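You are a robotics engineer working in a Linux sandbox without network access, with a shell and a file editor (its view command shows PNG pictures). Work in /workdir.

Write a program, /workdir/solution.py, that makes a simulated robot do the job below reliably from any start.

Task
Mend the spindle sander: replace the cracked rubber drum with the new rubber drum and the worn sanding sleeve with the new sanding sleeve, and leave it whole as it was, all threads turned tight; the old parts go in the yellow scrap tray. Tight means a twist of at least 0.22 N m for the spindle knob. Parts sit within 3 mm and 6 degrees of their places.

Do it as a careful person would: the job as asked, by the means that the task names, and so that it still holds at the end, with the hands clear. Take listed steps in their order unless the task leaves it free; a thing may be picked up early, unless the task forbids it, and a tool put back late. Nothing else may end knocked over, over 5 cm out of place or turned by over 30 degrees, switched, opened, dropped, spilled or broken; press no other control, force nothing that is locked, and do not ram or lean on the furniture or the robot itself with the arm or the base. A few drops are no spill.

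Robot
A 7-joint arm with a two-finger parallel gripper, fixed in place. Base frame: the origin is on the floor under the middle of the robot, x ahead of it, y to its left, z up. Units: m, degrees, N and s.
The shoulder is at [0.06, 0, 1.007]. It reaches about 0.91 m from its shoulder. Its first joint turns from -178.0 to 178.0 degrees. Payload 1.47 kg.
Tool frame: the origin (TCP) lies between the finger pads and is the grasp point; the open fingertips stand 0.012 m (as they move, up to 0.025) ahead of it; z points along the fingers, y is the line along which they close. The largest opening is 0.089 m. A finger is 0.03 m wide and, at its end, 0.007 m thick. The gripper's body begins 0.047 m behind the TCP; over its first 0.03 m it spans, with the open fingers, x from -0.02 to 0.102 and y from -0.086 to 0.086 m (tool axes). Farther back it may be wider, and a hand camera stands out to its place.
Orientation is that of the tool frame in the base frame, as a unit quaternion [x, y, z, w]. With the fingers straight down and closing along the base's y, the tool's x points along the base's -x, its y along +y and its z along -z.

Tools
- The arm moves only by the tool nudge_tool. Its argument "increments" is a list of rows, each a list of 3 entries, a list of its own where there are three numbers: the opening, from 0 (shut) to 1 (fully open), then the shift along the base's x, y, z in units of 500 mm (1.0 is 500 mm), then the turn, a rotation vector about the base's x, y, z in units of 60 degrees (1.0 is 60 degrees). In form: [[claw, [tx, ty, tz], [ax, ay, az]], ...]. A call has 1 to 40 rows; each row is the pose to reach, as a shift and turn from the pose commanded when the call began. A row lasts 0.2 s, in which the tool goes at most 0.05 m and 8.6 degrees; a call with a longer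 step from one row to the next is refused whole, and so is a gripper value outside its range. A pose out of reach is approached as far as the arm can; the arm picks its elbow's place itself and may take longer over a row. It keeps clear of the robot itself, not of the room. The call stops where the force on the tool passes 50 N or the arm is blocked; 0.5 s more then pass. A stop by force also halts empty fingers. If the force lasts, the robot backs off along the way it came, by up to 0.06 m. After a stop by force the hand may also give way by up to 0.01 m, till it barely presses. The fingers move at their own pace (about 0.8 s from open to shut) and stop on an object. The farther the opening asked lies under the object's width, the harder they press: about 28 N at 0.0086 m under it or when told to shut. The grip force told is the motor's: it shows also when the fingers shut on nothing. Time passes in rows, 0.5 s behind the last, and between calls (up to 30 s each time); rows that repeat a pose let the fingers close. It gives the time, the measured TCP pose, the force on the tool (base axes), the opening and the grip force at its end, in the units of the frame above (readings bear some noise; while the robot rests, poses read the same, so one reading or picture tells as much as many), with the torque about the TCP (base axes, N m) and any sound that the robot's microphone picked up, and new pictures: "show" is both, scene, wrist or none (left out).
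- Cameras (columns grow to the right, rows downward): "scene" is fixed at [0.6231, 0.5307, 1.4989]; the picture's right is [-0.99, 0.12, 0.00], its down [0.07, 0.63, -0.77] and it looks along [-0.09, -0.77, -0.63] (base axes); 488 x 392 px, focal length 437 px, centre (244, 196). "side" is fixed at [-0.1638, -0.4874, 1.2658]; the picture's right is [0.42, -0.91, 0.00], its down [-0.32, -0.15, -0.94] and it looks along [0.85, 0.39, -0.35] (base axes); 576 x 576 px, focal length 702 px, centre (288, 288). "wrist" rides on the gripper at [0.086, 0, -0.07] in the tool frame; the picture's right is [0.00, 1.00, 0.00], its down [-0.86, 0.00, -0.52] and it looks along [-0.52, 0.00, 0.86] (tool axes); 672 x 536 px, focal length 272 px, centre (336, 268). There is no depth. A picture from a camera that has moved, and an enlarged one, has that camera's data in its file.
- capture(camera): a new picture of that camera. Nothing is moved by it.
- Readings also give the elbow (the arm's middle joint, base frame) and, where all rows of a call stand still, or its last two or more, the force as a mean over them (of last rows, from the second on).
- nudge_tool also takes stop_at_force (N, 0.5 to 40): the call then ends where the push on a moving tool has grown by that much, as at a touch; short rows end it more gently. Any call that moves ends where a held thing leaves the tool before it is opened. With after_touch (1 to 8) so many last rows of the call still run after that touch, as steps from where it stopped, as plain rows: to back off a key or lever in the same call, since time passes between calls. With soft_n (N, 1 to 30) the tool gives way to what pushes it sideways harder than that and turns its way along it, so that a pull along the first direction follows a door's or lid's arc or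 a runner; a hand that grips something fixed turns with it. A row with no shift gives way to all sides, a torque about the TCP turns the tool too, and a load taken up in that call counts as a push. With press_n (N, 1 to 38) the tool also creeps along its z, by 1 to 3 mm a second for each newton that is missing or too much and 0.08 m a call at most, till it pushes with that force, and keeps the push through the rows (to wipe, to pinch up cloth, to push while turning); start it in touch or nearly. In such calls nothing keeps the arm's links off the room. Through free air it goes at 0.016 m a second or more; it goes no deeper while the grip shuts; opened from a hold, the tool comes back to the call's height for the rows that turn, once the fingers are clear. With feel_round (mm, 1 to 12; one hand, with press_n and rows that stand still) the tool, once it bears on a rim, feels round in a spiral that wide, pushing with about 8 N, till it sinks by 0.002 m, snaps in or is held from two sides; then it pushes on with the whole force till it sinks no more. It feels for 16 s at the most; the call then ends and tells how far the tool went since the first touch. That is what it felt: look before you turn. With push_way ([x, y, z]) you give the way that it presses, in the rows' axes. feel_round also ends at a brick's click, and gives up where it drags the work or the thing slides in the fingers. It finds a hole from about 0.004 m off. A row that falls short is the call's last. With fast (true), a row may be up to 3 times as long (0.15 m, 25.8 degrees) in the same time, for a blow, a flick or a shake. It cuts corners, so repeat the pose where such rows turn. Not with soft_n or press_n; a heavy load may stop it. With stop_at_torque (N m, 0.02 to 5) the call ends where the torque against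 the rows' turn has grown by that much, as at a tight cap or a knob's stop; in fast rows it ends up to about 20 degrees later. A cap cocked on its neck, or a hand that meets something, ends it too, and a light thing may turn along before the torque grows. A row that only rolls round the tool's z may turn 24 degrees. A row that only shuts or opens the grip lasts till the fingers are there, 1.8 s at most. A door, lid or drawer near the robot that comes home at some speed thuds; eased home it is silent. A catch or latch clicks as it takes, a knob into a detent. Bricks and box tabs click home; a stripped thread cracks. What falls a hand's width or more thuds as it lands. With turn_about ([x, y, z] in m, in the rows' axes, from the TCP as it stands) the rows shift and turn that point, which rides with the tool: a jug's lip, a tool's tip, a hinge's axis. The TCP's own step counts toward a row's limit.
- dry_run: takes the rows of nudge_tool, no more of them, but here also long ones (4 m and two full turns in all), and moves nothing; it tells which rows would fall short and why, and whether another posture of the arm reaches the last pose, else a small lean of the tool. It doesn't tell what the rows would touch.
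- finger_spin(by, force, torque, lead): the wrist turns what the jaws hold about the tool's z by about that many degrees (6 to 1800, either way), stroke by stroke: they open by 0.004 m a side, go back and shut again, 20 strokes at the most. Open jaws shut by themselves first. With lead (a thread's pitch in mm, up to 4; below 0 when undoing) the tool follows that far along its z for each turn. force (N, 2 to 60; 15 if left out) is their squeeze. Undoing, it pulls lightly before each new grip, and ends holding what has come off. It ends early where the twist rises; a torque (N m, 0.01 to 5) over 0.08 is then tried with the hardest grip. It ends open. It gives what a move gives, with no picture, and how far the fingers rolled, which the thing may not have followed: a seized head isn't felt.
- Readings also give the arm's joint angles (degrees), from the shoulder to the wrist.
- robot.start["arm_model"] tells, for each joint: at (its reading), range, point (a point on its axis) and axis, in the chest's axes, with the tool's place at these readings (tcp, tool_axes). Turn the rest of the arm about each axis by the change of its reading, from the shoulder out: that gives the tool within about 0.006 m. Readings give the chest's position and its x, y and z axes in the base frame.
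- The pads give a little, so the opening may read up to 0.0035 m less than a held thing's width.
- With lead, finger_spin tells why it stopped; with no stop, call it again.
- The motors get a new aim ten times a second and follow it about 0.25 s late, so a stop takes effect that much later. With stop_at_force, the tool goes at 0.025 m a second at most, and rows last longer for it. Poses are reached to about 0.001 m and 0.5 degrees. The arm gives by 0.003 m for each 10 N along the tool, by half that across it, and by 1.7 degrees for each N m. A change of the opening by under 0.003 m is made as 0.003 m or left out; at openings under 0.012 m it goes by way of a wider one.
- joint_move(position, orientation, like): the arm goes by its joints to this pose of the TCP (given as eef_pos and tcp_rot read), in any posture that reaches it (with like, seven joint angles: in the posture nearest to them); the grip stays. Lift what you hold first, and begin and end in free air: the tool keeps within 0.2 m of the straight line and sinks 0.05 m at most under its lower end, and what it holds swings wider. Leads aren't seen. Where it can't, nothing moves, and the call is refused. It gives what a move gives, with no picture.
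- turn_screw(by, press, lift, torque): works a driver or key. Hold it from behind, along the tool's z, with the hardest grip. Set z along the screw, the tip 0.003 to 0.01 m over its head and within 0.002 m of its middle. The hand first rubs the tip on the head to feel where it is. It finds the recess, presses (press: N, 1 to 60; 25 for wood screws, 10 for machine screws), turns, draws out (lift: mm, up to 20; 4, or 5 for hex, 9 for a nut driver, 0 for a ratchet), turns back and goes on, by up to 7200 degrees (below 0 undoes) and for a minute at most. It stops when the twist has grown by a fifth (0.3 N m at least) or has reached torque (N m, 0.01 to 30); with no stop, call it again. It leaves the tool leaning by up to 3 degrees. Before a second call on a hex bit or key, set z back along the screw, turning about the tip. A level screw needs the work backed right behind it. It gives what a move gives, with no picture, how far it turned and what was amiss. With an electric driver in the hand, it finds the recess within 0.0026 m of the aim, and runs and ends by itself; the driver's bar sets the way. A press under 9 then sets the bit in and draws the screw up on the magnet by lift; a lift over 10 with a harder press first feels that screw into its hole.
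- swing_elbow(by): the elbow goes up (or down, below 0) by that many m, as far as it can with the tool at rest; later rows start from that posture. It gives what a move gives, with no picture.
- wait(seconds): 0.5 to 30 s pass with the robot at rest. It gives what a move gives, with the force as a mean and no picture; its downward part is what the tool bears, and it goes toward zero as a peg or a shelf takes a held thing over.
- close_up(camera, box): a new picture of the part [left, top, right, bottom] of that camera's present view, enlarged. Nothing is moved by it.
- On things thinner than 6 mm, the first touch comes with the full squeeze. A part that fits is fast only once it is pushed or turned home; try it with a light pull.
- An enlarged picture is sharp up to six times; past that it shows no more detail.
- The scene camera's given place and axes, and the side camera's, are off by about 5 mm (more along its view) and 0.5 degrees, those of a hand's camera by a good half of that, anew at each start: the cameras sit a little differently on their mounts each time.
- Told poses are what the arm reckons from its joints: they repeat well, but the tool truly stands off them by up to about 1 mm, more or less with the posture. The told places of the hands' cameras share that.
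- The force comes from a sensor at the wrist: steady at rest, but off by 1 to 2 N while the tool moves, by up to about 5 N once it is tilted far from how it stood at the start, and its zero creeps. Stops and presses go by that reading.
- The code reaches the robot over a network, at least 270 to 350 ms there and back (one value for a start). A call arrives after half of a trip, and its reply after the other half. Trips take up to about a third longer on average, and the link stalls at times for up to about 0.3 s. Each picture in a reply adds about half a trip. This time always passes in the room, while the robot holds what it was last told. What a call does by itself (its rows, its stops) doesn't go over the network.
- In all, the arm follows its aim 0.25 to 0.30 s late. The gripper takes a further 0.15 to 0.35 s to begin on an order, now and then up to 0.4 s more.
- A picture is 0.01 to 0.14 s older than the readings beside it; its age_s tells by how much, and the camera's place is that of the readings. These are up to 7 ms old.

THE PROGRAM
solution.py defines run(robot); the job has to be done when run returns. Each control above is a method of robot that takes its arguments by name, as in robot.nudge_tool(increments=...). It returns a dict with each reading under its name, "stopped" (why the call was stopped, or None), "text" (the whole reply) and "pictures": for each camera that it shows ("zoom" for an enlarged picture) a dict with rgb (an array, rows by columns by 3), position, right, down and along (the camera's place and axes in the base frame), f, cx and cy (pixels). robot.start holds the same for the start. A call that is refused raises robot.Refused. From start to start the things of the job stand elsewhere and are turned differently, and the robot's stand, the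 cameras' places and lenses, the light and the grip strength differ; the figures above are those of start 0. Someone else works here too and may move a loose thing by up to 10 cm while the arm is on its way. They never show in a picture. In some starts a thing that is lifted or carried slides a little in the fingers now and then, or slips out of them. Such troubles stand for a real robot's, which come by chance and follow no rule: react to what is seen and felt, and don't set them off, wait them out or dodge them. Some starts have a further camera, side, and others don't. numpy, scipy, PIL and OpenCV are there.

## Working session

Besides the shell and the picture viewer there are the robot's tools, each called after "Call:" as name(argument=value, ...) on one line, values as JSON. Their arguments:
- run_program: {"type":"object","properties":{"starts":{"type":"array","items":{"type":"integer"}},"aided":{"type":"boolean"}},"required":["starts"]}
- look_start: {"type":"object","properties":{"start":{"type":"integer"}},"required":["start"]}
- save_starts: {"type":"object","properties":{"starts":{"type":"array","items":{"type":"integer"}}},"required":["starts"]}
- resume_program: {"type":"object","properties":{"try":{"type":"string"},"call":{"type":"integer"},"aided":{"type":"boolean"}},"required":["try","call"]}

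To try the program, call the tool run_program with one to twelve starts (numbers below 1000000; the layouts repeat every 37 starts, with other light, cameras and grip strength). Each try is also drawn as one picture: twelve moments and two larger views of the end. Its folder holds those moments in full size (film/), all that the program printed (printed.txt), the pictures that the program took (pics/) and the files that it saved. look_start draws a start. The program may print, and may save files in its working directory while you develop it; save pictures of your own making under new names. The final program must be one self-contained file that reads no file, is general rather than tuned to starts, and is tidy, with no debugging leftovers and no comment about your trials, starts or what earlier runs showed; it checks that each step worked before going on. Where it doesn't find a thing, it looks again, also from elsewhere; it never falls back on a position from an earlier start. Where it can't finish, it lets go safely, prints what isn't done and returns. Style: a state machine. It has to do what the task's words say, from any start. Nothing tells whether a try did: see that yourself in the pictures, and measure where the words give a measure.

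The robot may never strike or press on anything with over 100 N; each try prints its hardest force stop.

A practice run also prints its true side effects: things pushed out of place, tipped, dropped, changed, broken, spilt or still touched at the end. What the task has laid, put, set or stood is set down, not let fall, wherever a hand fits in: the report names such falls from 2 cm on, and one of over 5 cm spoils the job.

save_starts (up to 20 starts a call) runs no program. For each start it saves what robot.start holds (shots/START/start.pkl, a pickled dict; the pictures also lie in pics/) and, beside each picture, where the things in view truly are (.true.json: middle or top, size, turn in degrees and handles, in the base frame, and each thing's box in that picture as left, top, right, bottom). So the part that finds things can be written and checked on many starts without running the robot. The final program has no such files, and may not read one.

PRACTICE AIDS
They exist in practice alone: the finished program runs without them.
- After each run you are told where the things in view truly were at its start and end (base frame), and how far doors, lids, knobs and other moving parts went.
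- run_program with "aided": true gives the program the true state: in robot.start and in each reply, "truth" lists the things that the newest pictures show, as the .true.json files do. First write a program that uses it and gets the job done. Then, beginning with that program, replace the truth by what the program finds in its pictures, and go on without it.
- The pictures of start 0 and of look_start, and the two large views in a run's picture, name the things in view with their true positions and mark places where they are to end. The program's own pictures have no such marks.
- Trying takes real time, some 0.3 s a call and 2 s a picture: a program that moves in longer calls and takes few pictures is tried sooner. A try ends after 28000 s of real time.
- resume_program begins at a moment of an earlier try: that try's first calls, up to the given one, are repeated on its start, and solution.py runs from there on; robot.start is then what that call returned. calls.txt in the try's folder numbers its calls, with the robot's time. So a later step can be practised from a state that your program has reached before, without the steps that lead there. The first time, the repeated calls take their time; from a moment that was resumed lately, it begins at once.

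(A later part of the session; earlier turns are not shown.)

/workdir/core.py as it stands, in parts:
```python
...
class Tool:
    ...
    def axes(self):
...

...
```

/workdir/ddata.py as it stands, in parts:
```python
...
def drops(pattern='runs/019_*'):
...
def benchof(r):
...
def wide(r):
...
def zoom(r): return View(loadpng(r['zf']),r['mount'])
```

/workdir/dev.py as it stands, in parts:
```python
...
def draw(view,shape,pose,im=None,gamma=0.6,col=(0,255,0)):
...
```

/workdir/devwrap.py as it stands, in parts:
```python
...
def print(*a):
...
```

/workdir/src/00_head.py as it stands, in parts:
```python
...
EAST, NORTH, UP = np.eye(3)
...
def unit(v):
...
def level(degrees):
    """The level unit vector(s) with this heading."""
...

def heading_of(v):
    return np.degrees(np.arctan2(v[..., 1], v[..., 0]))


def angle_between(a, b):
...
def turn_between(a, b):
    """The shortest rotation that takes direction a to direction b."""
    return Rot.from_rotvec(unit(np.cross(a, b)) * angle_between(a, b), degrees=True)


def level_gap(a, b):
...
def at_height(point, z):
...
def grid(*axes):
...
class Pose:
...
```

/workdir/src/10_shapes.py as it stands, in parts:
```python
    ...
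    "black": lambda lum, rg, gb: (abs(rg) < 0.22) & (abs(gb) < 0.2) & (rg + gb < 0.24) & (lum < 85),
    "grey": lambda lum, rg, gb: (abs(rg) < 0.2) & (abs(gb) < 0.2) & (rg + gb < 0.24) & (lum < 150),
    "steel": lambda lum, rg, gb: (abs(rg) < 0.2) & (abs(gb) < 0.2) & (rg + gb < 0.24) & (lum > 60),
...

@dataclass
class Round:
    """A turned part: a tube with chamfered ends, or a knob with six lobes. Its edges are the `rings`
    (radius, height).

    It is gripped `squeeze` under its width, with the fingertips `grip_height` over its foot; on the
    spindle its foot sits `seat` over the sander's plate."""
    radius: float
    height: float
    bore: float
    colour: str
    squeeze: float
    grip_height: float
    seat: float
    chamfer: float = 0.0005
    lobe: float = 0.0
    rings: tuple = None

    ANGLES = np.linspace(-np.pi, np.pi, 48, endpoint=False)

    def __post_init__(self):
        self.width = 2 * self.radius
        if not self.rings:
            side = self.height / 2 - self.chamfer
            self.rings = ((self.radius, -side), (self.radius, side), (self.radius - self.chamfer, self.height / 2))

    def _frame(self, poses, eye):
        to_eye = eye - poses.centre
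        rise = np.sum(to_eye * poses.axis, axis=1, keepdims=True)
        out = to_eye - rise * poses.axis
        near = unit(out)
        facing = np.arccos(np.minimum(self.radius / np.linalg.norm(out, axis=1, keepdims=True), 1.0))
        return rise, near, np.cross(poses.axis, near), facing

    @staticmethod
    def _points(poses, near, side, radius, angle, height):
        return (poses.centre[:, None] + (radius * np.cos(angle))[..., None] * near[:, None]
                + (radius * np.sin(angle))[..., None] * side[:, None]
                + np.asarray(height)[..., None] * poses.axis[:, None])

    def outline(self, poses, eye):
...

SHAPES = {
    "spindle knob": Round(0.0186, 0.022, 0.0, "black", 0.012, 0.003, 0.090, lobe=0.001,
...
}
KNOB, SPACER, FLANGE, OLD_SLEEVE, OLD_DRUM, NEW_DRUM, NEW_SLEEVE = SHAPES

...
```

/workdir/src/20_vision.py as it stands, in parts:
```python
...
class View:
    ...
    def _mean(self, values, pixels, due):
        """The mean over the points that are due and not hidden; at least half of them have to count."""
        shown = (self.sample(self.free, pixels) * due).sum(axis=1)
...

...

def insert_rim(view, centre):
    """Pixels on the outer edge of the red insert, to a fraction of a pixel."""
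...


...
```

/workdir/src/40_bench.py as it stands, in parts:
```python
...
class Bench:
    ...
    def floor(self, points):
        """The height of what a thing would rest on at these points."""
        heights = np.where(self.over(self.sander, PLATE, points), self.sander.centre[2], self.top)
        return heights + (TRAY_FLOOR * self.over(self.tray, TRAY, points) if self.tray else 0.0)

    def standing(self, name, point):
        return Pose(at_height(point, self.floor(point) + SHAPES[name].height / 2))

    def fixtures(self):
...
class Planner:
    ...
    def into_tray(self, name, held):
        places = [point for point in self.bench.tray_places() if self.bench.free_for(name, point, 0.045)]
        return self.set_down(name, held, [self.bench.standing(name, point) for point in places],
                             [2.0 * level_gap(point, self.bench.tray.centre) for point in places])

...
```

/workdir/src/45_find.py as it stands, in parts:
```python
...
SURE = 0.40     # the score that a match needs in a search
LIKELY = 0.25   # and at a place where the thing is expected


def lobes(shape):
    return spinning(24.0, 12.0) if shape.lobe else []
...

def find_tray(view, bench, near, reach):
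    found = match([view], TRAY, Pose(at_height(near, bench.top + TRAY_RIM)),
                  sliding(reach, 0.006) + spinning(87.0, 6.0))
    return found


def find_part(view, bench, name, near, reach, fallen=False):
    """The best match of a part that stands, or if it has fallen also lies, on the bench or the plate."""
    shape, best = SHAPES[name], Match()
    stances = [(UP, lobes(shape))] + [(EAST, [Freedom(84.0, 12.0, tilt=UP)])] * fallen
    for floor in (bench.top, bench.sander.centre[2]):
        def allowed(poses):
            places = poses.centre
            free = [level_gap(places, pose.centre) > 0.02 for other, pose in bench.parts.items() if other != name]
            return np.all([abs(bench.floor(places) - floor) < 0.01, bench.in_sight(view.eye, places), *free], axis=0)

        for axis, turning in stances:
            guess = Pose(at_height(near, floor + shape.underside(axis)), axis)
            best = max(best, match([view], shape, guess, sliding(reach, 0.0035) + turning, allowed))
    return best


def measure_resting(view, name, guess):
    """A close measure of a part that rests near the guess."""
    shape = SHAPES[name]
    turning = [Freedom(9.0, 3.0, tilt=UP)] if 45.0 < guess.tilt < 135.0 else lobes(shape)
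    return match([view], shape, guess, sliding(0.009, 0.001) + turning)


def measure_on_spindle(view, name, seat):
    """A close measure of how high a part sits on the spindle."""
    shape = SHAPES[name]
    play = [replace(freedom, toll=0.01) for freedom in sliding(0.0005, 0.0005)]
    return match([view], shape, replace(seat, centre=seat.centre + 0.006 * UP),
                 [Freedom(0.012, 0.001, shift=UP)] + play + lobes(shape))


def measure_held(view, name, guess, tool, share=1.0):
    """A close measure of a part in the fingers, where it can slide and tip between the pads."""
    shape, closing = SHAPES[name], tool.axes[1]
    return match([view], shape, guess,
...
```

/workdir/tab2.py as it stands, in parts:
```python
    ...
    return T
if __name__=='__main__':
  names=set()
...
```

View /workdir/v/a.png

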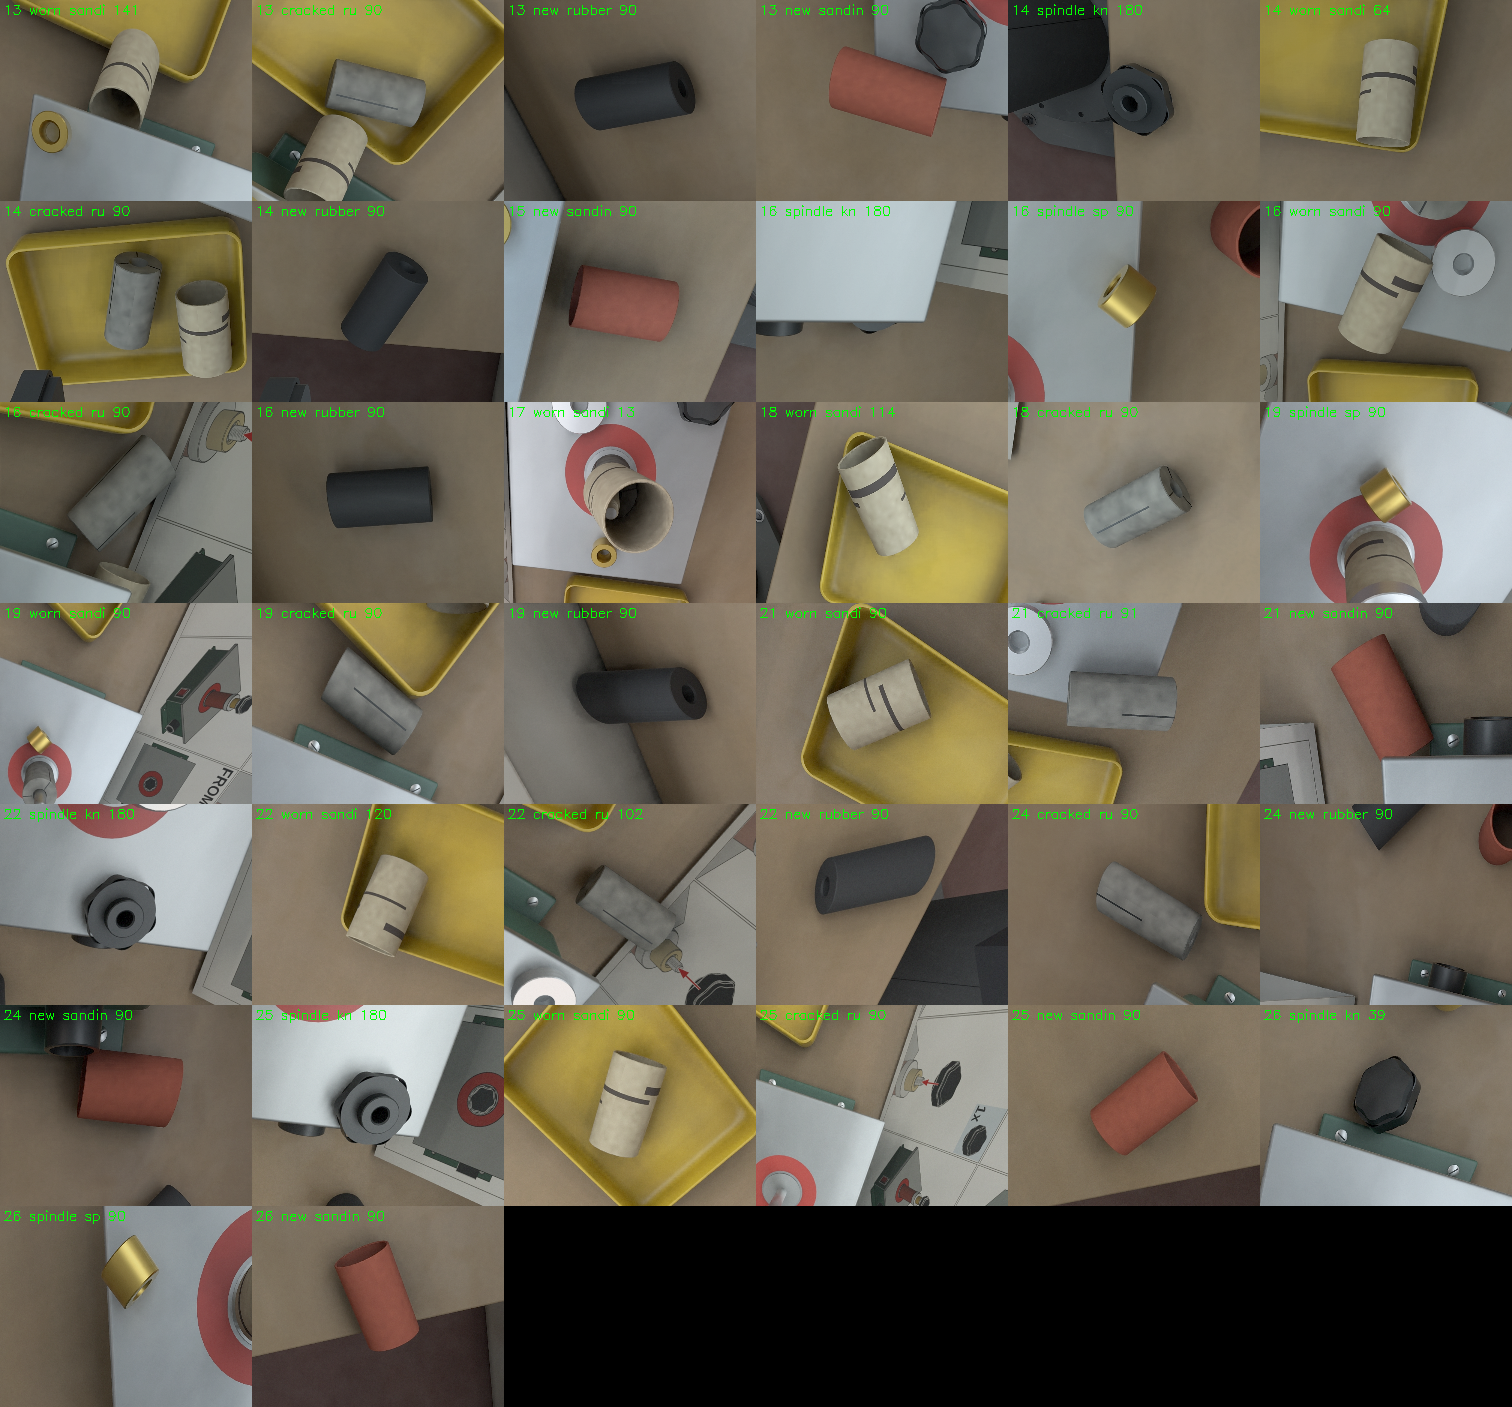

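```bash
cd /workdir && cp -r src old/src_016 && python3 - <<'E'
s=open('src/10_shapes.py').read()
a=s.index('@dataclass\nclass Round:'); b=s.index('@dataclass\nclass Panel:')
new='''@dataclass
class Round:
    """A turned part: a tube with chamfered ends, or a knob with six lobes.

    Its side runs between the heights `rims`; `rings` (radius, height) are the edges on its faces. It can
    come to rest at the `tilts`. It is gripped `squeeze` under its width, with the fingertips `grip_height`
    short of its far end. On the spindle its foot sits `seat` over the sander's plate."""
    radius: float
    height: float
    bore: float
    colour: str
    seat: float
    squeeze: float = 0.012
    grip_height: float = 0.003
    tilts: tuple = (0.0, 90.0)
    soft: bool = False
    lobe: float = 0.0
    rims: tuple = None
    rings: tuple = None

    ANGLES = np.linspace(-np.pi, np.pi, 48, endpoint=False)
    CHAMFER = 0.0005

    def __post_init__(self):
        self.width = 2 * self.radius
        ends = np.array([-1.0, 1.0]) * self.height / 2
        self.rims = self.rims or tuple(ends - np.sign(ends) * self.CHAMFER)
        self.rings = self.rings or tuple(grid([self.radius - self.CHAMFER, self.bore], ends))

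    def _frame(self, poses, eye):
        to_eye = eye - poses.centre
        rise = np.sum(to_eye * poses.axis, axis=1, keepdims=True)
        out = to_eye - rise * poses.axis
        near = unit(out)
        facing = np.arccos(np.minimum(self.radius / np.linalg.norm(out, axis=1, keepdims=True), 1.0))
        return rise, near, np.cross(poses.axis, near), facing

    @staticmethod
    def _points(poses, near, side, radius, angle, height):
        return (poses.centre[:, None] + (radius * np.cos(angle))[..., None] * near[:, None]
                + (radius * np.sin(angle))[..., None] * side[:, None]
                + np.asarray(height)[..., None] * poses.axis[:, None])

    def outline(self, poses, eye):
        """The edges seen from the eye, as (points, visibility) for each curve."""
        rise, near, side, facing = self._frame(poses, eye)
        peak = level(poses.spin)
        phase = np.arctan2(np.sum(peak * side, axis=1), np.sum(peak * near, axis=1))[:, None]
        waves = self.lobe * np.cos(6 * (self.ANGLES - phase))
        curves = [(self._points(poses, near, side, self.radius + waves, self.ANGLES, height),
                   (np.sign(height) * (rise - height) > 0) | (abs(self.ANGLES) < facing)) for height in self.rims]
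        for radius, height in self.rings:
            shown = np.sign(height) * (rise - height) > 0
            if shown.any():
                radius, angles = (radius + waves, self.ANGLES) if radius > 0.01 else (radius, self.ANGLES[::2])
                curves.append((self._points(poses, near, side, radius, angles, height),
                               shown & np.ones(len(angles), bool)))
        if not self.lobe:
            heights = np.linspace(*self.rims, 2 + int(np.clip(self.height / 0.0016, 2, 20)))[1:-1]
            for sign in (-1, 1):
                curves.append((self._points(poses, near, side, self.radius, sign * facing, heights),
                               (facing > 0.2) & np.ones(len(heights), bool)))
        return curves

    def patches(self, poses, eye):
        """Points of the surface that faces the eye, with the colour due there."""
        rise, near, side, facing = self._frame(poses, eye)
        if self.height > 0.03:
            share, height = grid(np.linspace(-0.7, 0.7, 4), np.linspace(*self.rims, 7)[1:-1]).T
            points = self._points(poses, near, side, 0.9 * self.radius, share * facing, height)
        else:
            points = self._points(poses, near, side, 0.35 * self.bore + 0.65 * self.radius, self.ANGLES[::3],
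                                  0.6 * np.where(rise > 0, self.rims[1], self.rims[0]))
        return [(points, self.colour)]

    def surface(self, pose):
        """Points spread over the part, for tests of clearance."""
        turn = turn_between(UP, pose.axis)
        rim = np.vstack([np.zeros(3), self.radius * level(np.arange(0.0, 360.0, 30.0))])
        return pose.centre + turn.apply(np.vstack([rim + z * self.height * UP for z in (-0.5, 0.0, 0.5)]))

    def underside(self, axis):
        """How far the part reaches below its middle."""
        profile = [(self.radius, height) for height in self.rims] + list(self.rings)
        reaches = [radius * np.hypot(axis[0], axis[1]) - height * axis[2] for radius, height in profile]
        return max(reaches + [abs(axis[2]) * self.height / 2])

    def span(self, held):
        """How wide the part is between the fingers, which hold it by its side or by its ends."""
        return self.height if by_ends(held) else self.width


def by_ends(held):
    return abs(held.axis[1]) > 0.7


@dataclass
class Squeezed:
    """A soft part, flattened by a share of its width along the way that the fingers close."""
    shape: Round
    closing: np.ndarray
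    share: float

    def outline(self, poses, eye):
        return [(points - self.share * ((points - poses.centre[:, None]) @ self.closing)[..., None] * self.closing, due)
                for points, due in self.shape.outline(poses, eye)]

    def patches(self, poses, eye):
        return self.shape.patches(poses, eye)


'''
s=s[:a]+new+s[b:]
a=s.index('SHAPES = {'); b=s.index('KNOB, SPACER')
s=s[:a]+'''DRUM = Round(0.0158, 0.0598, 0.0063, "rubber black", 0.003, 0.006, 0.038, (0.0, 90.0, 67.0, 42.0), soft=True)
SLEEVE = Round(0.0178, 0.059, 0.01655, "abrasive red", 0.003, 0.006, 0.038, DRUM.tilts, soft=True)
SHAPES = {
    "spindle knob": Round(0.0189, 0.022, 0.0, "black", 0.090, tilts=(0.0, 180.0, 39.0, 90.0), lobe=0.001,
                          rims=(-0.003, 0.0077), rings=((0.0161, 0.0099), (0.0094, -0.011), (0.0043, -0.011))),
    "spindle spacer": Round(0.01095, 0.016, 0.0063, "yellow", 0.074),
    "top flange": Round(0.0189, 0.011, 0.0063, "steel", 0.063),
    "worn sanding sleeve": replace(SLEEVE, colour="tan"),
    "cracked rubber drum": replace(DRUM, colour="grey", squeeze=0.010, soft=False),
    "new rubber drum": DRUM,
    "new sanding sleeve": SLEEVE,
}
'''+s[b:]
s=s.replace('''    "grey": lambda lum, rg, gb: (abs(rg) < 0.2) & (abs(gb) < 0.2) & (rg + gb < 0.24) & (lum < 150),''','''    "rubber black": lambda lum, rg, gb: (abs(rg) < 0.22) & (abs(gb) < 0.2) & (rg + gb < 0.24) & (lum < 55),
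    "grey": lambda lum, rg, gb: (abs(rg) < 0.2) & (abs(gb) < 0.2) & (rg + gb < 0.24) & (lum > 26) & (lum < 150),''')
open('src/10_shapes.py','w').write(s)

s=open('src/00_head.py').read()
s=s.replace('''    """The shortest rotation that takes direction a to direction b."""
    return Rot.from_rotvec(unit(np.cross(a, b)) * angle_between(a, b), degrees=True)''','''    """The shortest rotation that takes direction a to direction b."""
    return Rot.from_rotvec(unit(np.cross(a, b) + 1e-9 * EAST) * angle_between(a, b), degrees=True)''')
s=s.replace('''def heading_of(v):''','''def tilted(degrees):
    """The unit vector that is tilted by this angle from the vertical towards the base's x."""
    return np.cos(np.radians(degrees)) * UP + np.sin(np.radians(degrees)) * EAST


def heading_of(v):''')
open('src/00_head.py','w').write(s)

s=open('src/20_vision.py').read()
s=s.replace("at least half of them have to count.","at least 60 % of them have to count.")
a=s.index('@dataclass\nclass Freedom:'); b=s.index('def insert_rim')
s=s[:a]+'''@dataclass
class Freedom:
    """One way in which a pose may differ from a guess: by a shift, a tilt of its axis, a spin about that
    axis, or a veer of the axis about the vertical.

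    It is tried out to `reach` either way, step by step; each step from the guess costs `toll`."""
    reach: float
    step: float
    shift: np.ndarray = field(default_factory=lambda: np.zeros(3))
    tilt: np.ndarray = field(default_factory=lambda: np.zeros(3))
    spin: float = 0.0
    veer: float = 0.0
    toll: float = 0.0


def sliding(reach, step, toll=0.0):
    return [Freedom(reach, step, shift=way, toll=toll) for way in (EAST, NORTH)]


def spinning(reach, step):
    return [Freedom(reach, step, spin=1.0)]


@dataclass
class Match:
    pose: Pose = None
    score: float = 0.0

    def __lt__(self, other):
        return self.score < other.score


def matches(views, shape, guess, freedoms, allowed=None, keep=3):
    """The few poses near the guess in which the shape agrees best with the pictures.

    The poses on the grid of the freedoms are sifted by colour and by blurred edges; the best few are
    refined on ever sharper edges. Rows of parameters count in steps."""
    moves = np.array([np.r_[f.shift, f.tilt, f.spin, f.veer] * f.step for f in freedoms])
    tolls = np.array([f.toll for f in freedoms])
    reaches = np.array([f.reach / f.step for f in freedoms])

    def place(rows):
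        change = rows @ moves
        turns = Rot.from_rotvec(change[:, 7:] * UP, degrees=True) * Rot.from_rotvec(change[:, 3:6], degrees=True)
        return Pose(guess.centre + change[:, :3], turns.apply(guess.axis), guess.spin + change[:, 6] + change[:, 7])

    def colour(rows):
        poses = place(rows)
        return np.mean([view.colour_score(shape, poses) for view in views], axis=0)

    def rate(rows, blur):
        poses = place(rows)
        return np.mean([view.edge_score(shape, poses, blur) * (0.5 + 0.5 * view.colour_score(shape, poses))
                        for view in views], axis=0) - abs(rows) @ tolls

    def in_chunks(function, rows, *more):
        return np.concatenate([function(rows[i:i + 2000], *more) for i in range(0, len(rows), 2000)])

    seeds = grid(*[span(reach, 1.0) for reach in reaches])
    shares = in_chunks(colour, seeds)
    seeds = seeds[shares > max(0.12, 0.4 * shares.max())]
    if allowed and len(seeds):
        seeds = seeds[in_chunks(lambda rows: allowed(place(rows)), seeds)]
    if not len(seeds):
        return []

    pixels = freedoms[0].step / views[0].pixel_size(guess.centre)
    blurs = [b for b in (8, 4, 2, 1) if b <= max(1.0, 0.8 * pixels)] + [0.5, 0.5]
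    scores = in_chunks(rate, seeds, blurs[0])
    random, size, found = np.random.default_rng(0), len(freedoms), []
    while len(found) < keep and scores.max() > -np.inf:
        row, spread = seeds[np.argmax(scores)], np.eye(size)
        scores[np.all(abs(seeds - row) <= 2.5, axis=1)] = -np.inf
        for blur in np.repeat(blurs, 3):
            rows = np.vstack([row, random.multivariate_normal(row, spread, 40 * size)])
            rows = np.clip(rows, -reaches - 2.5, reaches + 2.5)
            rated = rate(rows, blur)
            elite = rows[np.argsort(-rated)[:5 * size]]
            spread = 0.25 * spread + 0.9 * (elite - row).T @ (elite - row) / len(elite)
            row = elite[0]
        found.append(Match(place(row[None])[0], float(rated.max())))
    return found


def match(views, shape, guess, freedoms, allowed=None, keep=3):
    return max(matches(views, shape, guess, freedoms, allowed, keep), default=Match())


'''+s[b:]
open('src/20_vision.py','w').write(s)

s=open('src/40_bench.py').read()
s=s.replace('''        heights = np.where(self.over(self.sander, PLATE, points), self.sander.centre[2], self.top)
        return heights + (TRAY_FLOOR * self.over(self.tray, TRAY, points) if self.tray else 0.0)

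    def standing(self, name, point):
        return Pose(at_height(point, self.floor(point) + SHAPES[name].height / 2))
''','''        plate = self.sander.centre[2]
        on_plate = self.over(self.sander, PLATE, points, -0.005) & (points[..., 2] > plate - 0.005)
        on_tray = self.over(self.tray, TRAY, points) if self.tray else False
        return np.where(on_plate, plate, self.top + TRAY_FLOOR * on_tray)

    def resting(self, name, point, axis=UP):
        return Pose(at_height(point, self.floor(point) + SHAPES[name].underside(axis)), axis)
''')
s=s.replace("bench.standing(","bench.resting(")
open('src/40_bench.py','w').write(s)

s=open('src/45_find.py').read()
a=s.index('def find_tray')
s=s[:a]+'''def find_tray(view, bench, near, reach):
    return match([view], TRAY, Pose(at_height(near, bench.top + TRAY_RIM)), sliding(reach, 0.006) + spinning(87.0, 6.0))


def turning(shape, pose, step):
    """The freedoms of a resting part to turn: its lobes if it stands, its axis if it lies or leans."""
    if not 10.0 < pose.tilt < 170.0:
        return lobes(shape)
    return [Freedom(90.0 if abs(pose.tilt - 90.0) < 1.0 and not shape.lobe else 180.0, step, veer=1.0)]


def sightings(view, bench, name, near, reach, tilts):
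    """The places on the bench and the plate where a wide view may show a part, the likeliest first."""
    shape, found = SHAPES[name], []
    others = [pose.centre for other, pose in bench.parts.items() if other != name]
    for floor, middle, extent in ((bench.top, near, reach), (bench.sander.centre[2], bench.sander.centre, 0.12)):
        def allowed(poses):
            places = poses.centre
            return np.all([abs(bench.floor(places) - floor) < 0.01, bench.in_sight(view.eye, places),
                           level_gap(places, near) < 1.2 * reach,
                           *[level_gap(places, other) > 0.02 for other in others]], axis=0)

        for tilt in tilts:
            guess = Pose(at_height(middle, floor + shape.underside(tilted(tilt))), tilted(tilt))
            freedoms = sliding(extent, 0.25 * shape.radius) + turning(shape, guess, 15.0)
            found += matches([view], shape, guess, freedoms, allowed, keep=5)
    found.sort(reverse=True)
    return [each for i, each in enumerate(found) if each.score > FAINT
            and all(np.linalg.norm(each.pose.centre - better.pose.centre) > 0.012 for better in found[:i])]


def measure_resting(view, name, guess):
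    """A close measure of a part that rests near the guess, and about as steeply."""
    shape = SHAPES[name]
    freedoms = sliding(0.012, 0.0012) + turning(shape, guess, 8.0)
    if 10.0 < guess.tilt < 89.0 and not shape.lobe:
        freedoms += [Freedom(0.0, 5.0, tilt=unit(np.cross(UP, guess.axis))), Freedom(0.0, 0.004, shift=UP, toll=0.01)]
    elif 10.0 < guess.tilt < 89.0:
        freedoms += lobes(shape)
    return match([view], shape, guess, freedoms)


def measure_fallen(view, bench, name, point):
    """A close measure of a part that rests in any way near this point on the line of sight."""
    found = []
    for tilt in SHAPES[name].tilts:
        guess = bench.resting(name, point, tilted(tilt))
        guess.centre = view.on_plane(view.project(point[None]), guess.centre[2])[0]
        each = measure_resting(view, name, guess)
        found.append(replace(each, score=each.score - SLANT_TOLL * bool(tilt % 90.0)))
    return max(found)


def measure_on_spindle(view, name, seat):
    """A close measure of how high a part sits on the spindle."""
    shape = SHAPES[name]
    play = sliding(0.0005, 0.0005, 0.01)
    return match([view], shape, replace(seat, centre=seat.centre + 0.006 * UP),
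                 [Freedom(0.012, 0.001, shift=UP)] + play + lobes(shape))


def measure_held(view, name, guess, tool, share=1.0):
    """A close measure of a part in the fingers, where it can slide and tip between the pads."""
    shape, closing = SHAPES[name], tool.axes[1]
    return match([view], shape, guess,
                 [Freedom(0.012 * share, 0.0012, shift=guess.axis, toll=0.002),
                  Freedom(0.006 * share, 0.0012, shift=np.cross(closing, guess.axis), toll=0.004),
                  Freedom(0.0, 0.0008, shift=closing, toll=0.004),
                  Freedom(14.0 * share, 2.0, tilt=closing, toll=0.004)] + lobes(shape))


def unchanged_score(view, name, pose):
    """How well the picture shows the part within a hair of this pose."""
    return match([view], SHAPES[name], pose, [Freedom(0.0, 0.0002, shift=way, toll=0.01) for way in np.eye(3)], keep=1).score
'''
s=s.replace('LIKELY = 0.25   # and at a place where the thing is expected\n','LIKELY = 0.25   # and at a place where the thing is expected\nFAINT = 0.15    # and to be worth a closer look\nSLANT_TOLL = 0.03\n')
open('src/45_find.py','w').write(s)
E
cat > t_drop.py <<'E'
from ddata import *
import time,sys
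from multiprocessing import Pool
def one(r):
    n=r['name']; b=benchof(r); b.parts.pop(n,None); t=r['truth']
    if level_gap(r['c'],b.sander.centre)<0.012: return None
    w=wide(r); z=zoom(r); t0=time.process_time()
    S=sightings(w,b,n,r['point'],0.2,(0.0,) if SHAPES[n].lobe else (0.0,90.0)); t1=time.process_time()
    k=next((i for i,m in enumerate(S) if np.linalg.norm(w.project(m.pose.centre)-w.project(r['c']))*w.pixel_size(r['c'])<0.016),-1)
    p=S[k].pose.centre if k>=0 else r['c']
    sc=[]
    for tilt in SHAPES[n].tilts:
        g=b.resting(n,p,tilted(tilt)); g.centre=z.on_plane(z.project(p[None]),g.centre[2])[0]; sc.append(measure_resting(z,n,g))
    m=max(sc); t2=time.process_time()
    im=cv2.resize(draw(z,SHAPES[n],m.pose) if m.pose else z.rgb,(336,268))
    cv2.putText(im,f"{r['dir'][-2:]} {r['zoom']} {t['tilt']} s{m.score:.2f}",(3,14),0,0.5,(255,255,0),1)
    return (f"{n[:12]:12} {r['dir'][-2:]} #{r['zoom']:3} tt{t['tilt']:3} rank{k:2}/{len(S):2} w{S[k].score if k>=0 else 0:.2f} other{max([x.score for i,x in enumerate(S) if i!=k],default=0):.2f} close {' '.join(f'{x.score:.2f}' for x in sc)} tilt{m.pose.tilt if m.pose else -1:.0f} err{((m.pose.centre-r['c'])*1000).round().astype(int) if m.pose else ''} {t1-t0:.0f}+{t2-t1:.0f}s",im,m.pose and vars(m.pose),m.score)
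if __name__=='__main__':
    cv2.setNumThreads(1)
    R=[r for r in drops() if len(sys.argv)<2 or sys.argv[1] in r['name']]
    with Pool(8) as P: O=P.map(one,R,1)
    for o in sorted(o[0] for o in O if o): print(o)
    pickle.dump([(r,o) for r,o in zip(R,O) if o],open('v/drop.pkl','wb'))
E
nproc; time OMP_NUM_THREADS=1 OPENBLAS_NUM_THREADS=1 python3 t_drop.py > v/drop.txt; cat v/drop.txt
```

```text
2
cracked rubb 13 #213 tt 90 rank 0/13 w0.47 other0.40 close 0.10 0.55 0.45 0.26 tilt90 err[0 0 1] 2+2s
cracked rubb 13 #217 tt 90 rank 1/10 w0.50 other0.56 close 0.10 0.56 0.31 0.21 tilt90 err[ 0 -1  1] 2+2s
cracked rubb 14 #176 tt 90 rank 0/13 w0.53 other0.40 close 0.19 0.63 0.40 0.47 tilt90 err[0 0 0] 3+2s
cracked rubb 14 #180 tt 90 rank 0/14 w0.51 other0.41 close 0.18 0.53 0.28 0.25 tilt90 err[0 0 0] 3+2s
cracked rubb 15 #162 tt  0 rank 0/13 w0.62 other0.47 close 0.67 0.26 0.43 0.17 tilt0 err[ 0 -1  0] 3+2s
cracked rubb 15 #166 tt  0 rank 0/13 w0.62 other0.62 close 0.63 0.19 0.44 0.18 tilt0 err[ 1 -1  0] 3+2s
cracked rubb 16 #151 tt 90 rank 0/14 w0.47 other0.36 close 0.19 0.46 0.40 0.24 tilt90 err[0 0 0] 3+2s
cracked rubb 16 #155 tt 90 rank 1/16 w0.46 other0.51 close 0.15 0.40 0.36 0.24 tilt90 err[1 0 0] 3+2s
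cracked rubb 18 #182 tt 90 rank 0/10 w0.50 other0.48 close 0.17 0.52 0.30 0.30 tilt90 err[-1  0  0] 2+2s
cracked rubb 18 #186 tt 90 rank 2/ 8 w0.34 other0.40 close 0.12 0.44 0.28 0.26 tilt90 err[0 0 0] 2+2s
cracked rubb 19 #219 tt 90 rank 3/15 w0.39 other0.44 close 0.18 0.41 0.43 0.26 tilt80 err[-10  -4  11] 2+2s
cracked rubb 19 #223 tt 90 rank 0/11 w0.47 other0.34 close 0.13 0.48 0.47 0.27 tilt90 err[ 1 -1  0] 2+2s
cracked rubb 21 #198 tt 91 rank 1/10 w0.50 other0.52 close 0.10 0.45 0.33 0.19 tilt90 err[0 0 0] 2+2s
cracked rubb 21 #202 tt 91 rank 0/14 w0.54 other0.53 close 0.07 0.64 0.17 0.21 tilt90 err[0 0 0] 2+2s
cracked rubb 22 #160 tt102 rank 7/16 w0.29 other0.67 close 0.09 0.22 0.37 0.20 tilt66 err[ 3 -3  0] 2+2s
cracked rubb 22 #164 tt102 rank 2/12 w0.45 other0.54 close 0.12 0.39 0.43 0.22 tilt77 err[0 0 0] 2+2s
cracked rubb 24 #163 tt 90 rank 3/17 w0.33 other0.54 close 0.13 0.42 0.37 0.26 tilt90 err[0 0 0] 2+2s
cracked rubb 24 #167 tt 90 rank 1/ 9 w0.50 other0.51 close 0.18 0.46 0.34 0.23 tilt90 err[0 0 0] 2+2s
cracked rubb 25 #156 tt 90 rank-1/15 w0.00 other0.38 close 0.00 0.00 0.00 0.00 tilt-1 err 2+0s
cracked rubb 25 #160 tt 90 rank 0/10 w0.45 other0.27 close 0.16 0.44 0.38 0.21 tilt90 err[0 0 0] 2+2s
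new rubber d 13 #242 tt 90 rank 0/ 8 w0.67 other0.32 close 0.14 0.65 0.35 0.29 tilt90 err[0 0 1] 2+2s
new rubber d 13 #246 tt 90 rank 0/ 6 w0.58 other0.30 close 0.12 0.60 0.43 0.29 tilt90 err[0 0 1] 2+2s
new rubber d 14 #207 tt 90 rank 0/ 9 w0.53 other0.41 close 0.13 0.63 0.31 0.24 tilt90 err[1 1 1] 2+3s
new rubber d 14 #211 tt 90 rank 4/ 6 w0.24 other0.70 close 0.17 0.47 0.32 0.27 tilt90 err[0 0 1] 2+2s
new rubber d 15 #190 tt  0 rank 0/ 8 w0.69 other0.29 close 0.60 0.19 0.11 0.15 tilt0 err[1 0 0] 3+2s
new rubber d 15 #194 tt  0 rank 0/ 5 w0.69 other0.33 close 0.63 0.18 0.10 0.14 tilt0 err[1 1 0] 2+2s
new rubber d 16 #182 tt 90 rank 0/ 7 w0.51 other0.26 close 0.13 0.52 0.35 0.27 tilt90 err[1 0 1] 2+2s
new rubber d 16 #186 tt 90 rank 0/ 8 w0.55 other0.30 close 0.13 0.52 0.41 0.27 tilt90 err[1 0 1] 2+2s
new rubber d 19 #256 tt 90 rank 0/ 5 w0.58 other0.26 close 0.17 0.62 0.37 0.34 tilt90 err[0 0 1] 1+2s
new rubber d 19 #260 tt 90 rank 0/ 4 w0.62 other0.23 close 0.16 0.54 0.34 0.35 tilt90 err[0 1 1] 1+2s
new rubber d 21 #233 tt  0 rank 0/ 5 w0.69 other0.31 close 0.61 0.18 0.11 0.18 tilt0 err[-1 -1  0] 1+2s
new rubber d 21 #237 tt  0 rank 0/ 5 w0.66 other0.30 close 0.61 0.18 0.27 0.17 tilt0 err[0 0 0] 1+2s
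new rubber d 22 #192 tt 90 rank 0/ 9 w0.61 other0.47 close 0.16 0.63 0.35 0.22 tilt90 err[1 0 1] 1+2s
new rubber d 22 #196 tt 90 rank 0/11 w0.69 other0.54 close 0.08 0.59 0.32 0.22 tilt90 err[1 0 1] 2+2s
new rubber d 24 #192 tt 90 rank 0/ 6 w0.47 other0.33 close 0.23 0.55 0.25 0.16 tilt90 err[0 2 1] 1+2s
new rubber d 24 #196 tt 90 rank 0/ 6 w0.62 other0.41 close 0.18 0.53 0.38 0.21 tilt90 err[0 0 1] 2+2s
new rubber d 25 #184 tt  0 rank 0/ 5 w0.60 other0.34 close 0.63 0.18 0.11 0.15 tilt0 err[0 0 0] 2+2s
new rubber d 25 #188 tt  0 rank 0/10 w0.68 other0.34 close 0.61 0.16 0.09 0.13 tilt0 err[ 0 -1  0] 2+2s
new rubber d 26 #303 tt  0 rank 0/10 w0.68 other0.62 close 0.62 0.16 0.10 0.12 tilt0 err[0 0 0] 1+2s
new rubber d 26 #308 tt  0 rank 0/ 8 w0.67 other0.55 close 0.60 0.16 0.11 0.14 tilt0 err[0 0 0] 2+2s
new sanding  13 #275 tt 90 rank 0/ 7 w0.65 other0.57 close 0.07 0.52 0.36 0.21 tilt90 err[ 0 -1  1] 2+3s
new sanding  13 #279 tt 90 rank 0/ 9 w0.66 other0.40 close 0.06 0.60 0.32 0.14 tilt90 err[ 1 -1  1] 1+3s
new sanding  14 #235 tt  0 rank 0/ 3 w0.42 other0.20 close 0.61 0.15 0.34 0.22 tilt0 err[ 1  0 -1] 1+2s
new sanding  14 #240 tt  0 rank 0/ 4 w0.41 other0.20 close 0.59 0.13 0.14 0.23 tilt0 err[ 1  0 -1] 1+2s
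new sanding  15 #222 tt 90 rank 0/ 5 w0.55 other0.40 close 0.13 0.57 0.45 0.29 tilt90 err[1 0 1] 1+2s
new sanding  15 #226 tt 90 rank 0/ 4 w0.66 other0.31 close 0.11 0.64 0.31 0.22 tilt90 err[0 0 1] 1+3s
new sanding  16 #210 tt  0 rank 0/ 3 w0.40 other0.21 close 0.63 0.13 0.15 0.24 tilt0 err[ 0 -1 -1] 1+2s
new sanding  16 #214 tt  0 rank 0/ 5 w0.41 other0.23 close 0.58 0.14 0.16 0.22 tilt0 err[ 0 -1 -1] 1+2s
new sanding  18 #237 tt  0 rank 0/ 3 w0.43 other0.18 close 0.60 0.15 0.16 0.28 tilt0 err[-1  0 -1] 1+2s
new sanding  18 #242 tt  0 rank 0/ 2 w0.47 other0.22 close 0.61 0.16 0.14 0.26 tilt0 err[-1  0 -1] 1+2s
new sanding  19 #284 tt  0 rank 0/ 4 w0.39 other0.30 close 0.58 0.15 0.14 0.23 tilt0 err[ 1  0 -1] 1+2s
new sanding  19 #288 tt  0 rank 0/ 4 w0.39 other0.17 close 0.54 0.15 0.21 0.23 tilt0 err[ 1  0 -1] 1+2s
new sanding  21 #265 tt 90 rank 0/ 7 w0.53 other0.34 close 0.14 0.53 0.30 0.27 tilt90 err[0 0 1] 1+2s
new sanding  21 #269 tt 90 rank 0/ 7 w0.53 other0.32 close 0.10 0.52 0.15 0.18 tilt90 err[ 0 -1  1] 1+2s
new sanding  22 #220 tt  0 rank 0/ 3 w0.40 other0.20 close 0.65 0.15 0.42 0.24 tilt0 err[ 0  0 -1] 1+2s
new sanding  22 #224 tt  0 rank 0/ 3 w0.44 other0.20 close 0.60 0.15 0.13 0.23 tilt0 err[ 0  0 -1] 1+2s
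new sanding  24 #221 tt 90 rank 1/ 3 w0.19 other0.37 close 0.09 0.49 0.39 0.23 tilt90 err[-1  0  0] 1+2s
new sanding  24 #225 tt 90 rank 0/ 2 w0.66 other0.17 close 0.08 0.56 0.56 0.20 tilt90 err[ 0 -1  0] 1+2s
new sanding  25 #209 tt 90 rank 0/ 4 w0.56 other0.33 close 0.10 0.59 0.43 0.28 tilt90 err[ 1 -1  1] 1+2s
new sanding  25 #213 tt 90 rank 0/ 6 w0.65 other0.31 close 0.17 0.64 0.38 0.21 tilt90 err[0 0 1] 1+3s
new sanding  26 #333 tt 90 rank 0/ 2 w0.62 other0.27 close 0.15 0.57 0.32 0.22 tilt90 err[1 0 1] 1+3s
new sanding  26 #337 tt 90 rank 1/ 4 w0.45 other0.48 close 0.16 0.56 0.38 0.21 tilt90 err[ 1 -1  1] 1+2s
spindle knob 13 # 57 tt  0 rank 0/ 2 w0.51 other0.19 close 0.62 0.21 0.29 0.27 tilt0 err[0 0 0] 1+3s
spindle knob 13 # 61 tt  0 rank 0/ 3 w0.53 other0.18 close 0.56 0.20 0.31 0.21 tilt0 err[1 0 0] 1+3s
spindle knob 14 # 54 tt180 rank 1/ 6 w0.32 other0.39 close 0.28 0.41 0.26 0.20 tilt180 err[1 0 0] 1+3s
spindle knob 14 # 59 tt180 rank 0/ 7 w0.38 other0.17 close 0.31 0.55 0.30 0.19 tilt180 err[1 0 0] 1+3s
spindle knob 16 # 52 tt180 rank-1/ 3 w0.00 other0.17 close 0.05 0.04 0.08 0.10 tilt90 err[-15  -9   8] 1+1s
spindle knob 16 # 56 tt180 rank 0/ 2 w0.32 other0.20 close 0.25 0.51 0.26 0.29 tilt180 err[0 0 0] 1+3s
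spindle knob 17 # 58 tt  0 rank 0/ 3 w0.51 other0.19 close 0.56 0.22 0.34 0.21 tilt0 err[0 0 0] 1+3s
spindle knob 17 # 62 tt  0 rank 0/ 2 w0.52 other0.15 close 0.55 0.22 0.32 0.24 tilt0 err[-1  0  0] 1+3s
spindle knob 18 # 55 tt  0 rank 0/ 6 w0.51 other0.42 close 0.54 0.20 0.28 0.21 tilt0 err[0 0 0] 1+3s
spindle knob 18 # 59 tt  0 rank 0/ 3 w0.46 other0.15 close 0.53 0.21 0.29 0.20 tilt0 err[0 0 0] 1+3s
spindle knob 22 # 52 tt180 rank 1/ 4 w0.35 other0.43 close 0.25 0.53 0.28 0.24 tilt180 err[-1  1  0] 1+3s
spindle knob 22 # 56 tt180 rank 0/ 2 w0.37 other0.30 close 0.26 0.61 0.30 0.32 tilt180 err[-1  0  0] 0+3s
spindle knob 24 # 52 tt  0 rank 0/ 5 w0.50 other0.39 close 0.55 0.21 0.33 0.33 tilt0 err[0 0 0] 1+3s
spindle knob 24 # 56 tt  0 rank 0/ 1 w0.53 other0.00 close 0.55 0.21 0.31 0.30 tilt0 err[ 0 -1  0] 0+3s
spindle knob 25 # 55 tt180 rank 1/ 5 w0.19 other0.41 close 0.27 0.52 0.29 0.23 tilt180 err[ 0 -1  0] 1+3s
spindle knob 25 # 59 tt180 rank 0/ 2 w0.33 other0.31 close 0.26 0.58 0.26 0.24 tilt180 err[ 0 -1  0] 0+3s
spindle knob 26 # 52 tt 39 rank 0/ 3 w0.34 other0.18 close 0.27 0.20 0.42 0.22 tilt39 err[0 0 0] 1+3s
spindle knob 26 # 56 tt 39 rank 0/ 2 w0.35 other0.18 close 0.19 0.16 0.40 0.27 tilt39 err[0 0 0] 0+3s
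spindle spac 13 # 84 tt  0 rank 0/ 9 w0.64 other0.51 close 0.67 0.20 tilt0 err[ 0 -1  0] 3+1s
spindle spac 13 # 88 tt  0 rank 0/ 8 w0.77 other0.53 close 0.70 0.28 tilt0 err[ 0 -1  0] 3+0s
spindle spac 14 # 80 tt  0 rank 0/ 9 w0.71 other0.30 close 0.67 0.16 tilt0 err[0 1 0] 2+1s
spindle spac 14 # 84 tt  0 rank 0/ 1 w0.73 other0.00 close 0.69 0.26 tilt0 err[0 0 0] 1+1s
spindle spac 15 # 79 tt  0 rank 0/ 1 w0.78 other0.00 close 0.71 0.17 tilt0 err[1 0 0] 1+0s
spindle spac 15 # 83 tt  0 rank 0/ 4 w0.74 other0.23 close 0.69 0.17 tilt0 err[0 0 0] 2+1s
spindle spac 16 # 77 tt 90 rank 2/11 w0.36 other0.65 close 0.17 0.24 tilt90 err[11  6  1] 2+1s
spindle spac 16 # 81 tt 90 rank 0/ 4 w0.46 other0.34 close 0.22 0.50 tilt90 err[-19 -14 -83] 2+1s
spindle spac 17 # 88 tt  0 rank 0/ 9 w0.70 other0.42 close 0.72 0.25 tilt0 err[0 0 0] 3+1s
spindle spac 17 # 93 tt  0 rank 0/ 5 w0.78 other0.54 close 0.67 0.21 tilt0 err[ 0 -1  0] 2+1s
spindle spac 18 # 78 tt  0 rank 0/ 4 w0.58 other0.26 close 0.64 0.18 tilt0 err[0 0 0] 1+1s
spindle spac 18 # 82 tt  0 rank 0/ 1 w0.64 other0.00 close 0.68 0.17 tilt0 err[ 0 -1  0] 1+1s
spindle spac 19 # 72 tt 90 rank 4/ 8 w0.40 other0.43 close 0.21 0.40 tilt90 err[0 2 1] 2+1s
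spindle spac 19 # 76 tt 90 rank 1/ 7 w0.31 other0.48 close 0.17 0.37 tilt90 err[-1  1  1] 3+1s
spindle spac 21 # 76 tt  0 rank 0/ 1 w0.74 other0.00 close 0.68 0.17 tilt0 err[ 0 -1  0] 1+0s
spindle spac 21 # 80 tt  0 rank 0/ 7 w0.70 other0.49 close 0.68 0.16 tilt0 err[0 0 0] 2+0s
spindle spac 22 # 76 tt  0 rank 0/ 7 w0.75 other0.40 close 0.67 0.20 tilt0 err[0 0 0] 3+0s
spindle spac 22 # 80 tt  0 rank 0/ 8 w0.76 other0.60 close 0.67 0.20 tilt0 err[0 0 0] 2+0s
spindle spac 24 # 81 tt  0 rank 0/ 7 w0.70 other0.61 close 0.66 0.19 tilt0 err[ 0 -1  0] 3+0s
spindle spac 24 # 85 tt  0 rank 0/ 9 w0.74 other0.61 close 0.69 0.19 tilt0 err[ 0 -1  0] 2+0s
spindle spac 25 # 81 tt  0 rank 0/ 5 w0.71 other0.27 close 0.68 0.17 tilt0 err[0 0 0] 2+1s
spindle spac 25 # 85 tt  0 rank 0/ 1 w0.77 other0.00 close 0.68 0.15 tilt0 err[1 0 0] 1+0s
spindle spac 26 # 96 tt 90 rank 0/ 3 w0.36 other0.28 close 0.19 0.29 tilt90 err[10  3  1] 1+1s
spindle spac 26 #100 tt 90 rank 1/ 6 w0.35 other0.53 close 0.17 0.27 tilt90 err[10 -1  1] 2+1s
top flange   13 #110 tt  0 rank 0/11 w0.70 other0.46 close 0.60 0.15 tilt0 err[0 0 0] 2+1s
top flange   13 #114 tt  0 rank 0/13 w0.67 other0.64 close 0.57 0.16 tilt0 err[1 0 0] 2+1s
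top flange   14 #103 tt  0 rank 0/16 w0.66 other0.45 close 0.55 0.19 tilt0 err[0 1 0] 2+1s
top flange   14 #107 tt  0 rank 0/11 w0.62 other0.42 close 0.51 0.19 tilt0 err[0 1 0] 2+1s
top flange   15 #102 tt  0 rank 2/12 w0.64 other0.69 close 0.54 0.15 tilt0 err[0 0 0] 3+1s
top flange   15 #106 tt  0 rank 0/12 w0.70 other0.49 close 0.53 0.31 tilt0 err[ 1 -1  0] 3+1s
top flange   16 #100 tt  0 rank 0/15 w0.68 other0.55 close 0.57 0.20 tilt0 err[ 0 -1  0] 2+1s
top flange   16 #104 tt  0 rank 0/ 8 w0.68 other0.47 close 0.57 0.17 tilt0 err[ 0 -1  0] 2+1s
top flange   17 #114 tt180 rank 0/10 w0.66 other0.32 close 0.55 0.18 tilt0 err[0 0 0] 2+1s
top flange   17 #118 tt180 rank 0/11 w0.66 other0.66 close 0.57 0.16 tilt0 err[0 0 0] 2+1s
top flange   18 #104 tt180 rank 0/11 w0.61 other0.60 close 0.56 0.16 tilt0 err[ 0 -1  0] 2+1s
top flange   18 #108 tt180 rank 0/ 9 w0.61 other0.35 close 0.59 0.17 tilt0 err[ 0 -1  0] 2+1s
top flange   19 # 96 tt  0 rank 0/12 w0.63 other0.39 close 0.54 0.25 tilt0 err[0 0 0] 2+1s
top flange   19 #100 tt  0 rank 1/11 w0.66 other0.67 close 0.55 0.24 tilt0 err[1 0 0] 2+1s
top flange   21 #122 tt180 rank 1/11 w0.52 other0.54 close 0.53 0.19 tilt0 err[ 0 -1  0] 2+1s
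top flange   21 #126 tt180 rank 0/ 8 w0.61 other0.58 close 0.50 0.14 tilt0 err[1 0 0] 2+1s
top flange   22 #103 tt  0 rank 0/11 w0.70 other0.39 close 0.52 0.22 tilt0 err[0 0 0] 2+1s
top flange   22 #107 tt  0 rank 0/11 w0.65 other0.36 close 0.53 0.14 tilt0 err[-1  0  0] 2+1s
top flange   24 #104 tt  0 rank 0/ 4 w0.69 other0.50 close 0.54 0.21 tilt0 err[-1 -1  0] 2+1s
top flange   24 #108 tt  0 rank 0/13 w0.62 other0.48 close 0.54 0.12 tilt0 err[ 0 -1  0] 2+1s
top flange   25 #104 tt  0 rank 0/12 w0.70 other0.67 close 0.50 0.26 tilt0 err[1 0 0] 2+1s
top flange   25 #108 tt  0 rank 1/11 w0.64 other0.65 close 0.51 0.15 tilt0 err[0 0 0] 2+1s
top flange   26 #140 tt  0 rank 0/11 w0.62 other0.40 close 0.54 0.16 tilt0 err[0 0 0] 2+1s
top flange   26 #144 tt  0 rank 0/12 w0.65 other0.49 close 0.53 0.17 tilt0 err[0 0 0] 2+1s
worn sanding 13 #159 tt141 rank 3/15 w0.36 other0.53 close 0.30 0.61 0.24 0.33 tilt90 err[  5   4 -33] 3+2s
worn sanding 13 #163 tt141 rank 4/12 w0.29 other0.39 close 0.21 0.30 0.23 0.38 tilt29 err[  6   5 -17] 4+2s
worn sanding 14 #127 tt 64 rank 2/ 5 w0.32 other0.49 close 0.24 0.35 0.47 0.31 tilt73 err[ 4  4 -4] 4+2s
worn sanding 14 #131 tt 64 rank 3/ 8 w0.29 other0.37 close 0.21 0.49 0.52 0.33 tilt63 err[1 1 1] 4+2s
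worn sanding 15 #132 tt  0 rank 0/11 w0.39 other0.33 close 0.55 0.22 0.27 0.33 tilt0 err[ 1 -1 -1] 3+2s
worn sanding 15 #136 tt  0 rank 2/13 w0.31 other0.44 close 0.50 0.18 0.42 0.35 tilt0 err[ 0 -1 -1] 3+2s
worn sanding 16 #124 tt 90 rank 0/12 w0.54 other0.36 close 0.15 0.56 0.45 0.27 tilt90 err[0 0 1] 3+3s
worn sanding 16 #128 tt 90 rank 0/16 w0.52 other0.48 close 0.23 0.54 0.18 0.25 tilt90 err[ 0 -1  1] 3+2s
worn sanding 18 #153 tt114 rank-1/12 w0.00 other0.50 close 0.18 0.34 0.57 0.29 tilt65 err[-1  0  1] 4+2s
worn sanding 18 #157 tt114 rank 1/ 7 w0.37 other0.43 close 0.22 0.29 0.53 0.27 tilt65 err[-1  0  1] 3+2s
worn sanding 19 #168 tt 90 rank-1/11 w0.00 other0.56 close 0.00 0.00 0.00 0.00 tilt-1 err 3+0s
worn sanding 19 #172 tt 90 rank 0/ 8 w0.43 other0.29 close 0.15 0.53 0.56 0.28 tilt65 err[1 4 7] 4+2s
worn sanding 21 #149 tt 90 rank 3/ 8 w0.27 other0.51 close 0.16 0.54 0.44 0.23 tilt90 err[0 0 0] 4+2s
worn sanding 21 #153 tt 90 rank 2/ 6 w0.25 other0.46 close 0.12 0.53 0.41 0.21 tilt90 err[1 0 0] 3+2s
worn sanding 22 #130 tt120 rank 2/10 w0.36 other0.58 close 0.22 0.36 0.56 0.28 tilt64 err[-1  0  0] 4+2s
worn sanding 22 #134 tt120 rank 4/ 9 w0.30 other0.61 close 0.14 0.32 0.60 0.44 tilt59 err[0 0 2] 4+2s
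worn sanding 24 #132 tt  0 rank 2/ 8 w0.45 other0.47 close 0.59 0.18 0.35 0.26 tilt0 err[ 0  0 -1] 4+2s
worn sanding 24 #137 tt  0 rank 1/ 8 w0.40 other0.43 close 0.57 0.15 0.31 0.26 tilt0 err[ 0 -1 -1] 4+2s
worn sanding 25 #132 tt 90 rank 3/10 w0.26 other0.53 close 0.11 0.58 0.44 0.30 tilt90 err[ 1 -1  1] 4+2s
worn sanding 25 #136 tt 90 rank 2/11 w0.46 other0.49 close 0.20 0.51 0.45 0.24 tilt90 err[ 1 -1  1] 4+2s
worn sanding 26 #167 tt  0 rank 2/ 8 w0.41 other0.54 close 0.61 0.38 0.15 0.24 tilt0 err[ 0  0 -1] 4+2s
worn sanding 26 #171 tt  0 rank 1/ 7 w0.42 other0.44 close 0.61 0.15 0.38 0.24 tilt0 err[-1 -1 -1] 3+2s
real	4m41.823s
user	9m6.009s
sys	0m11.339s
```

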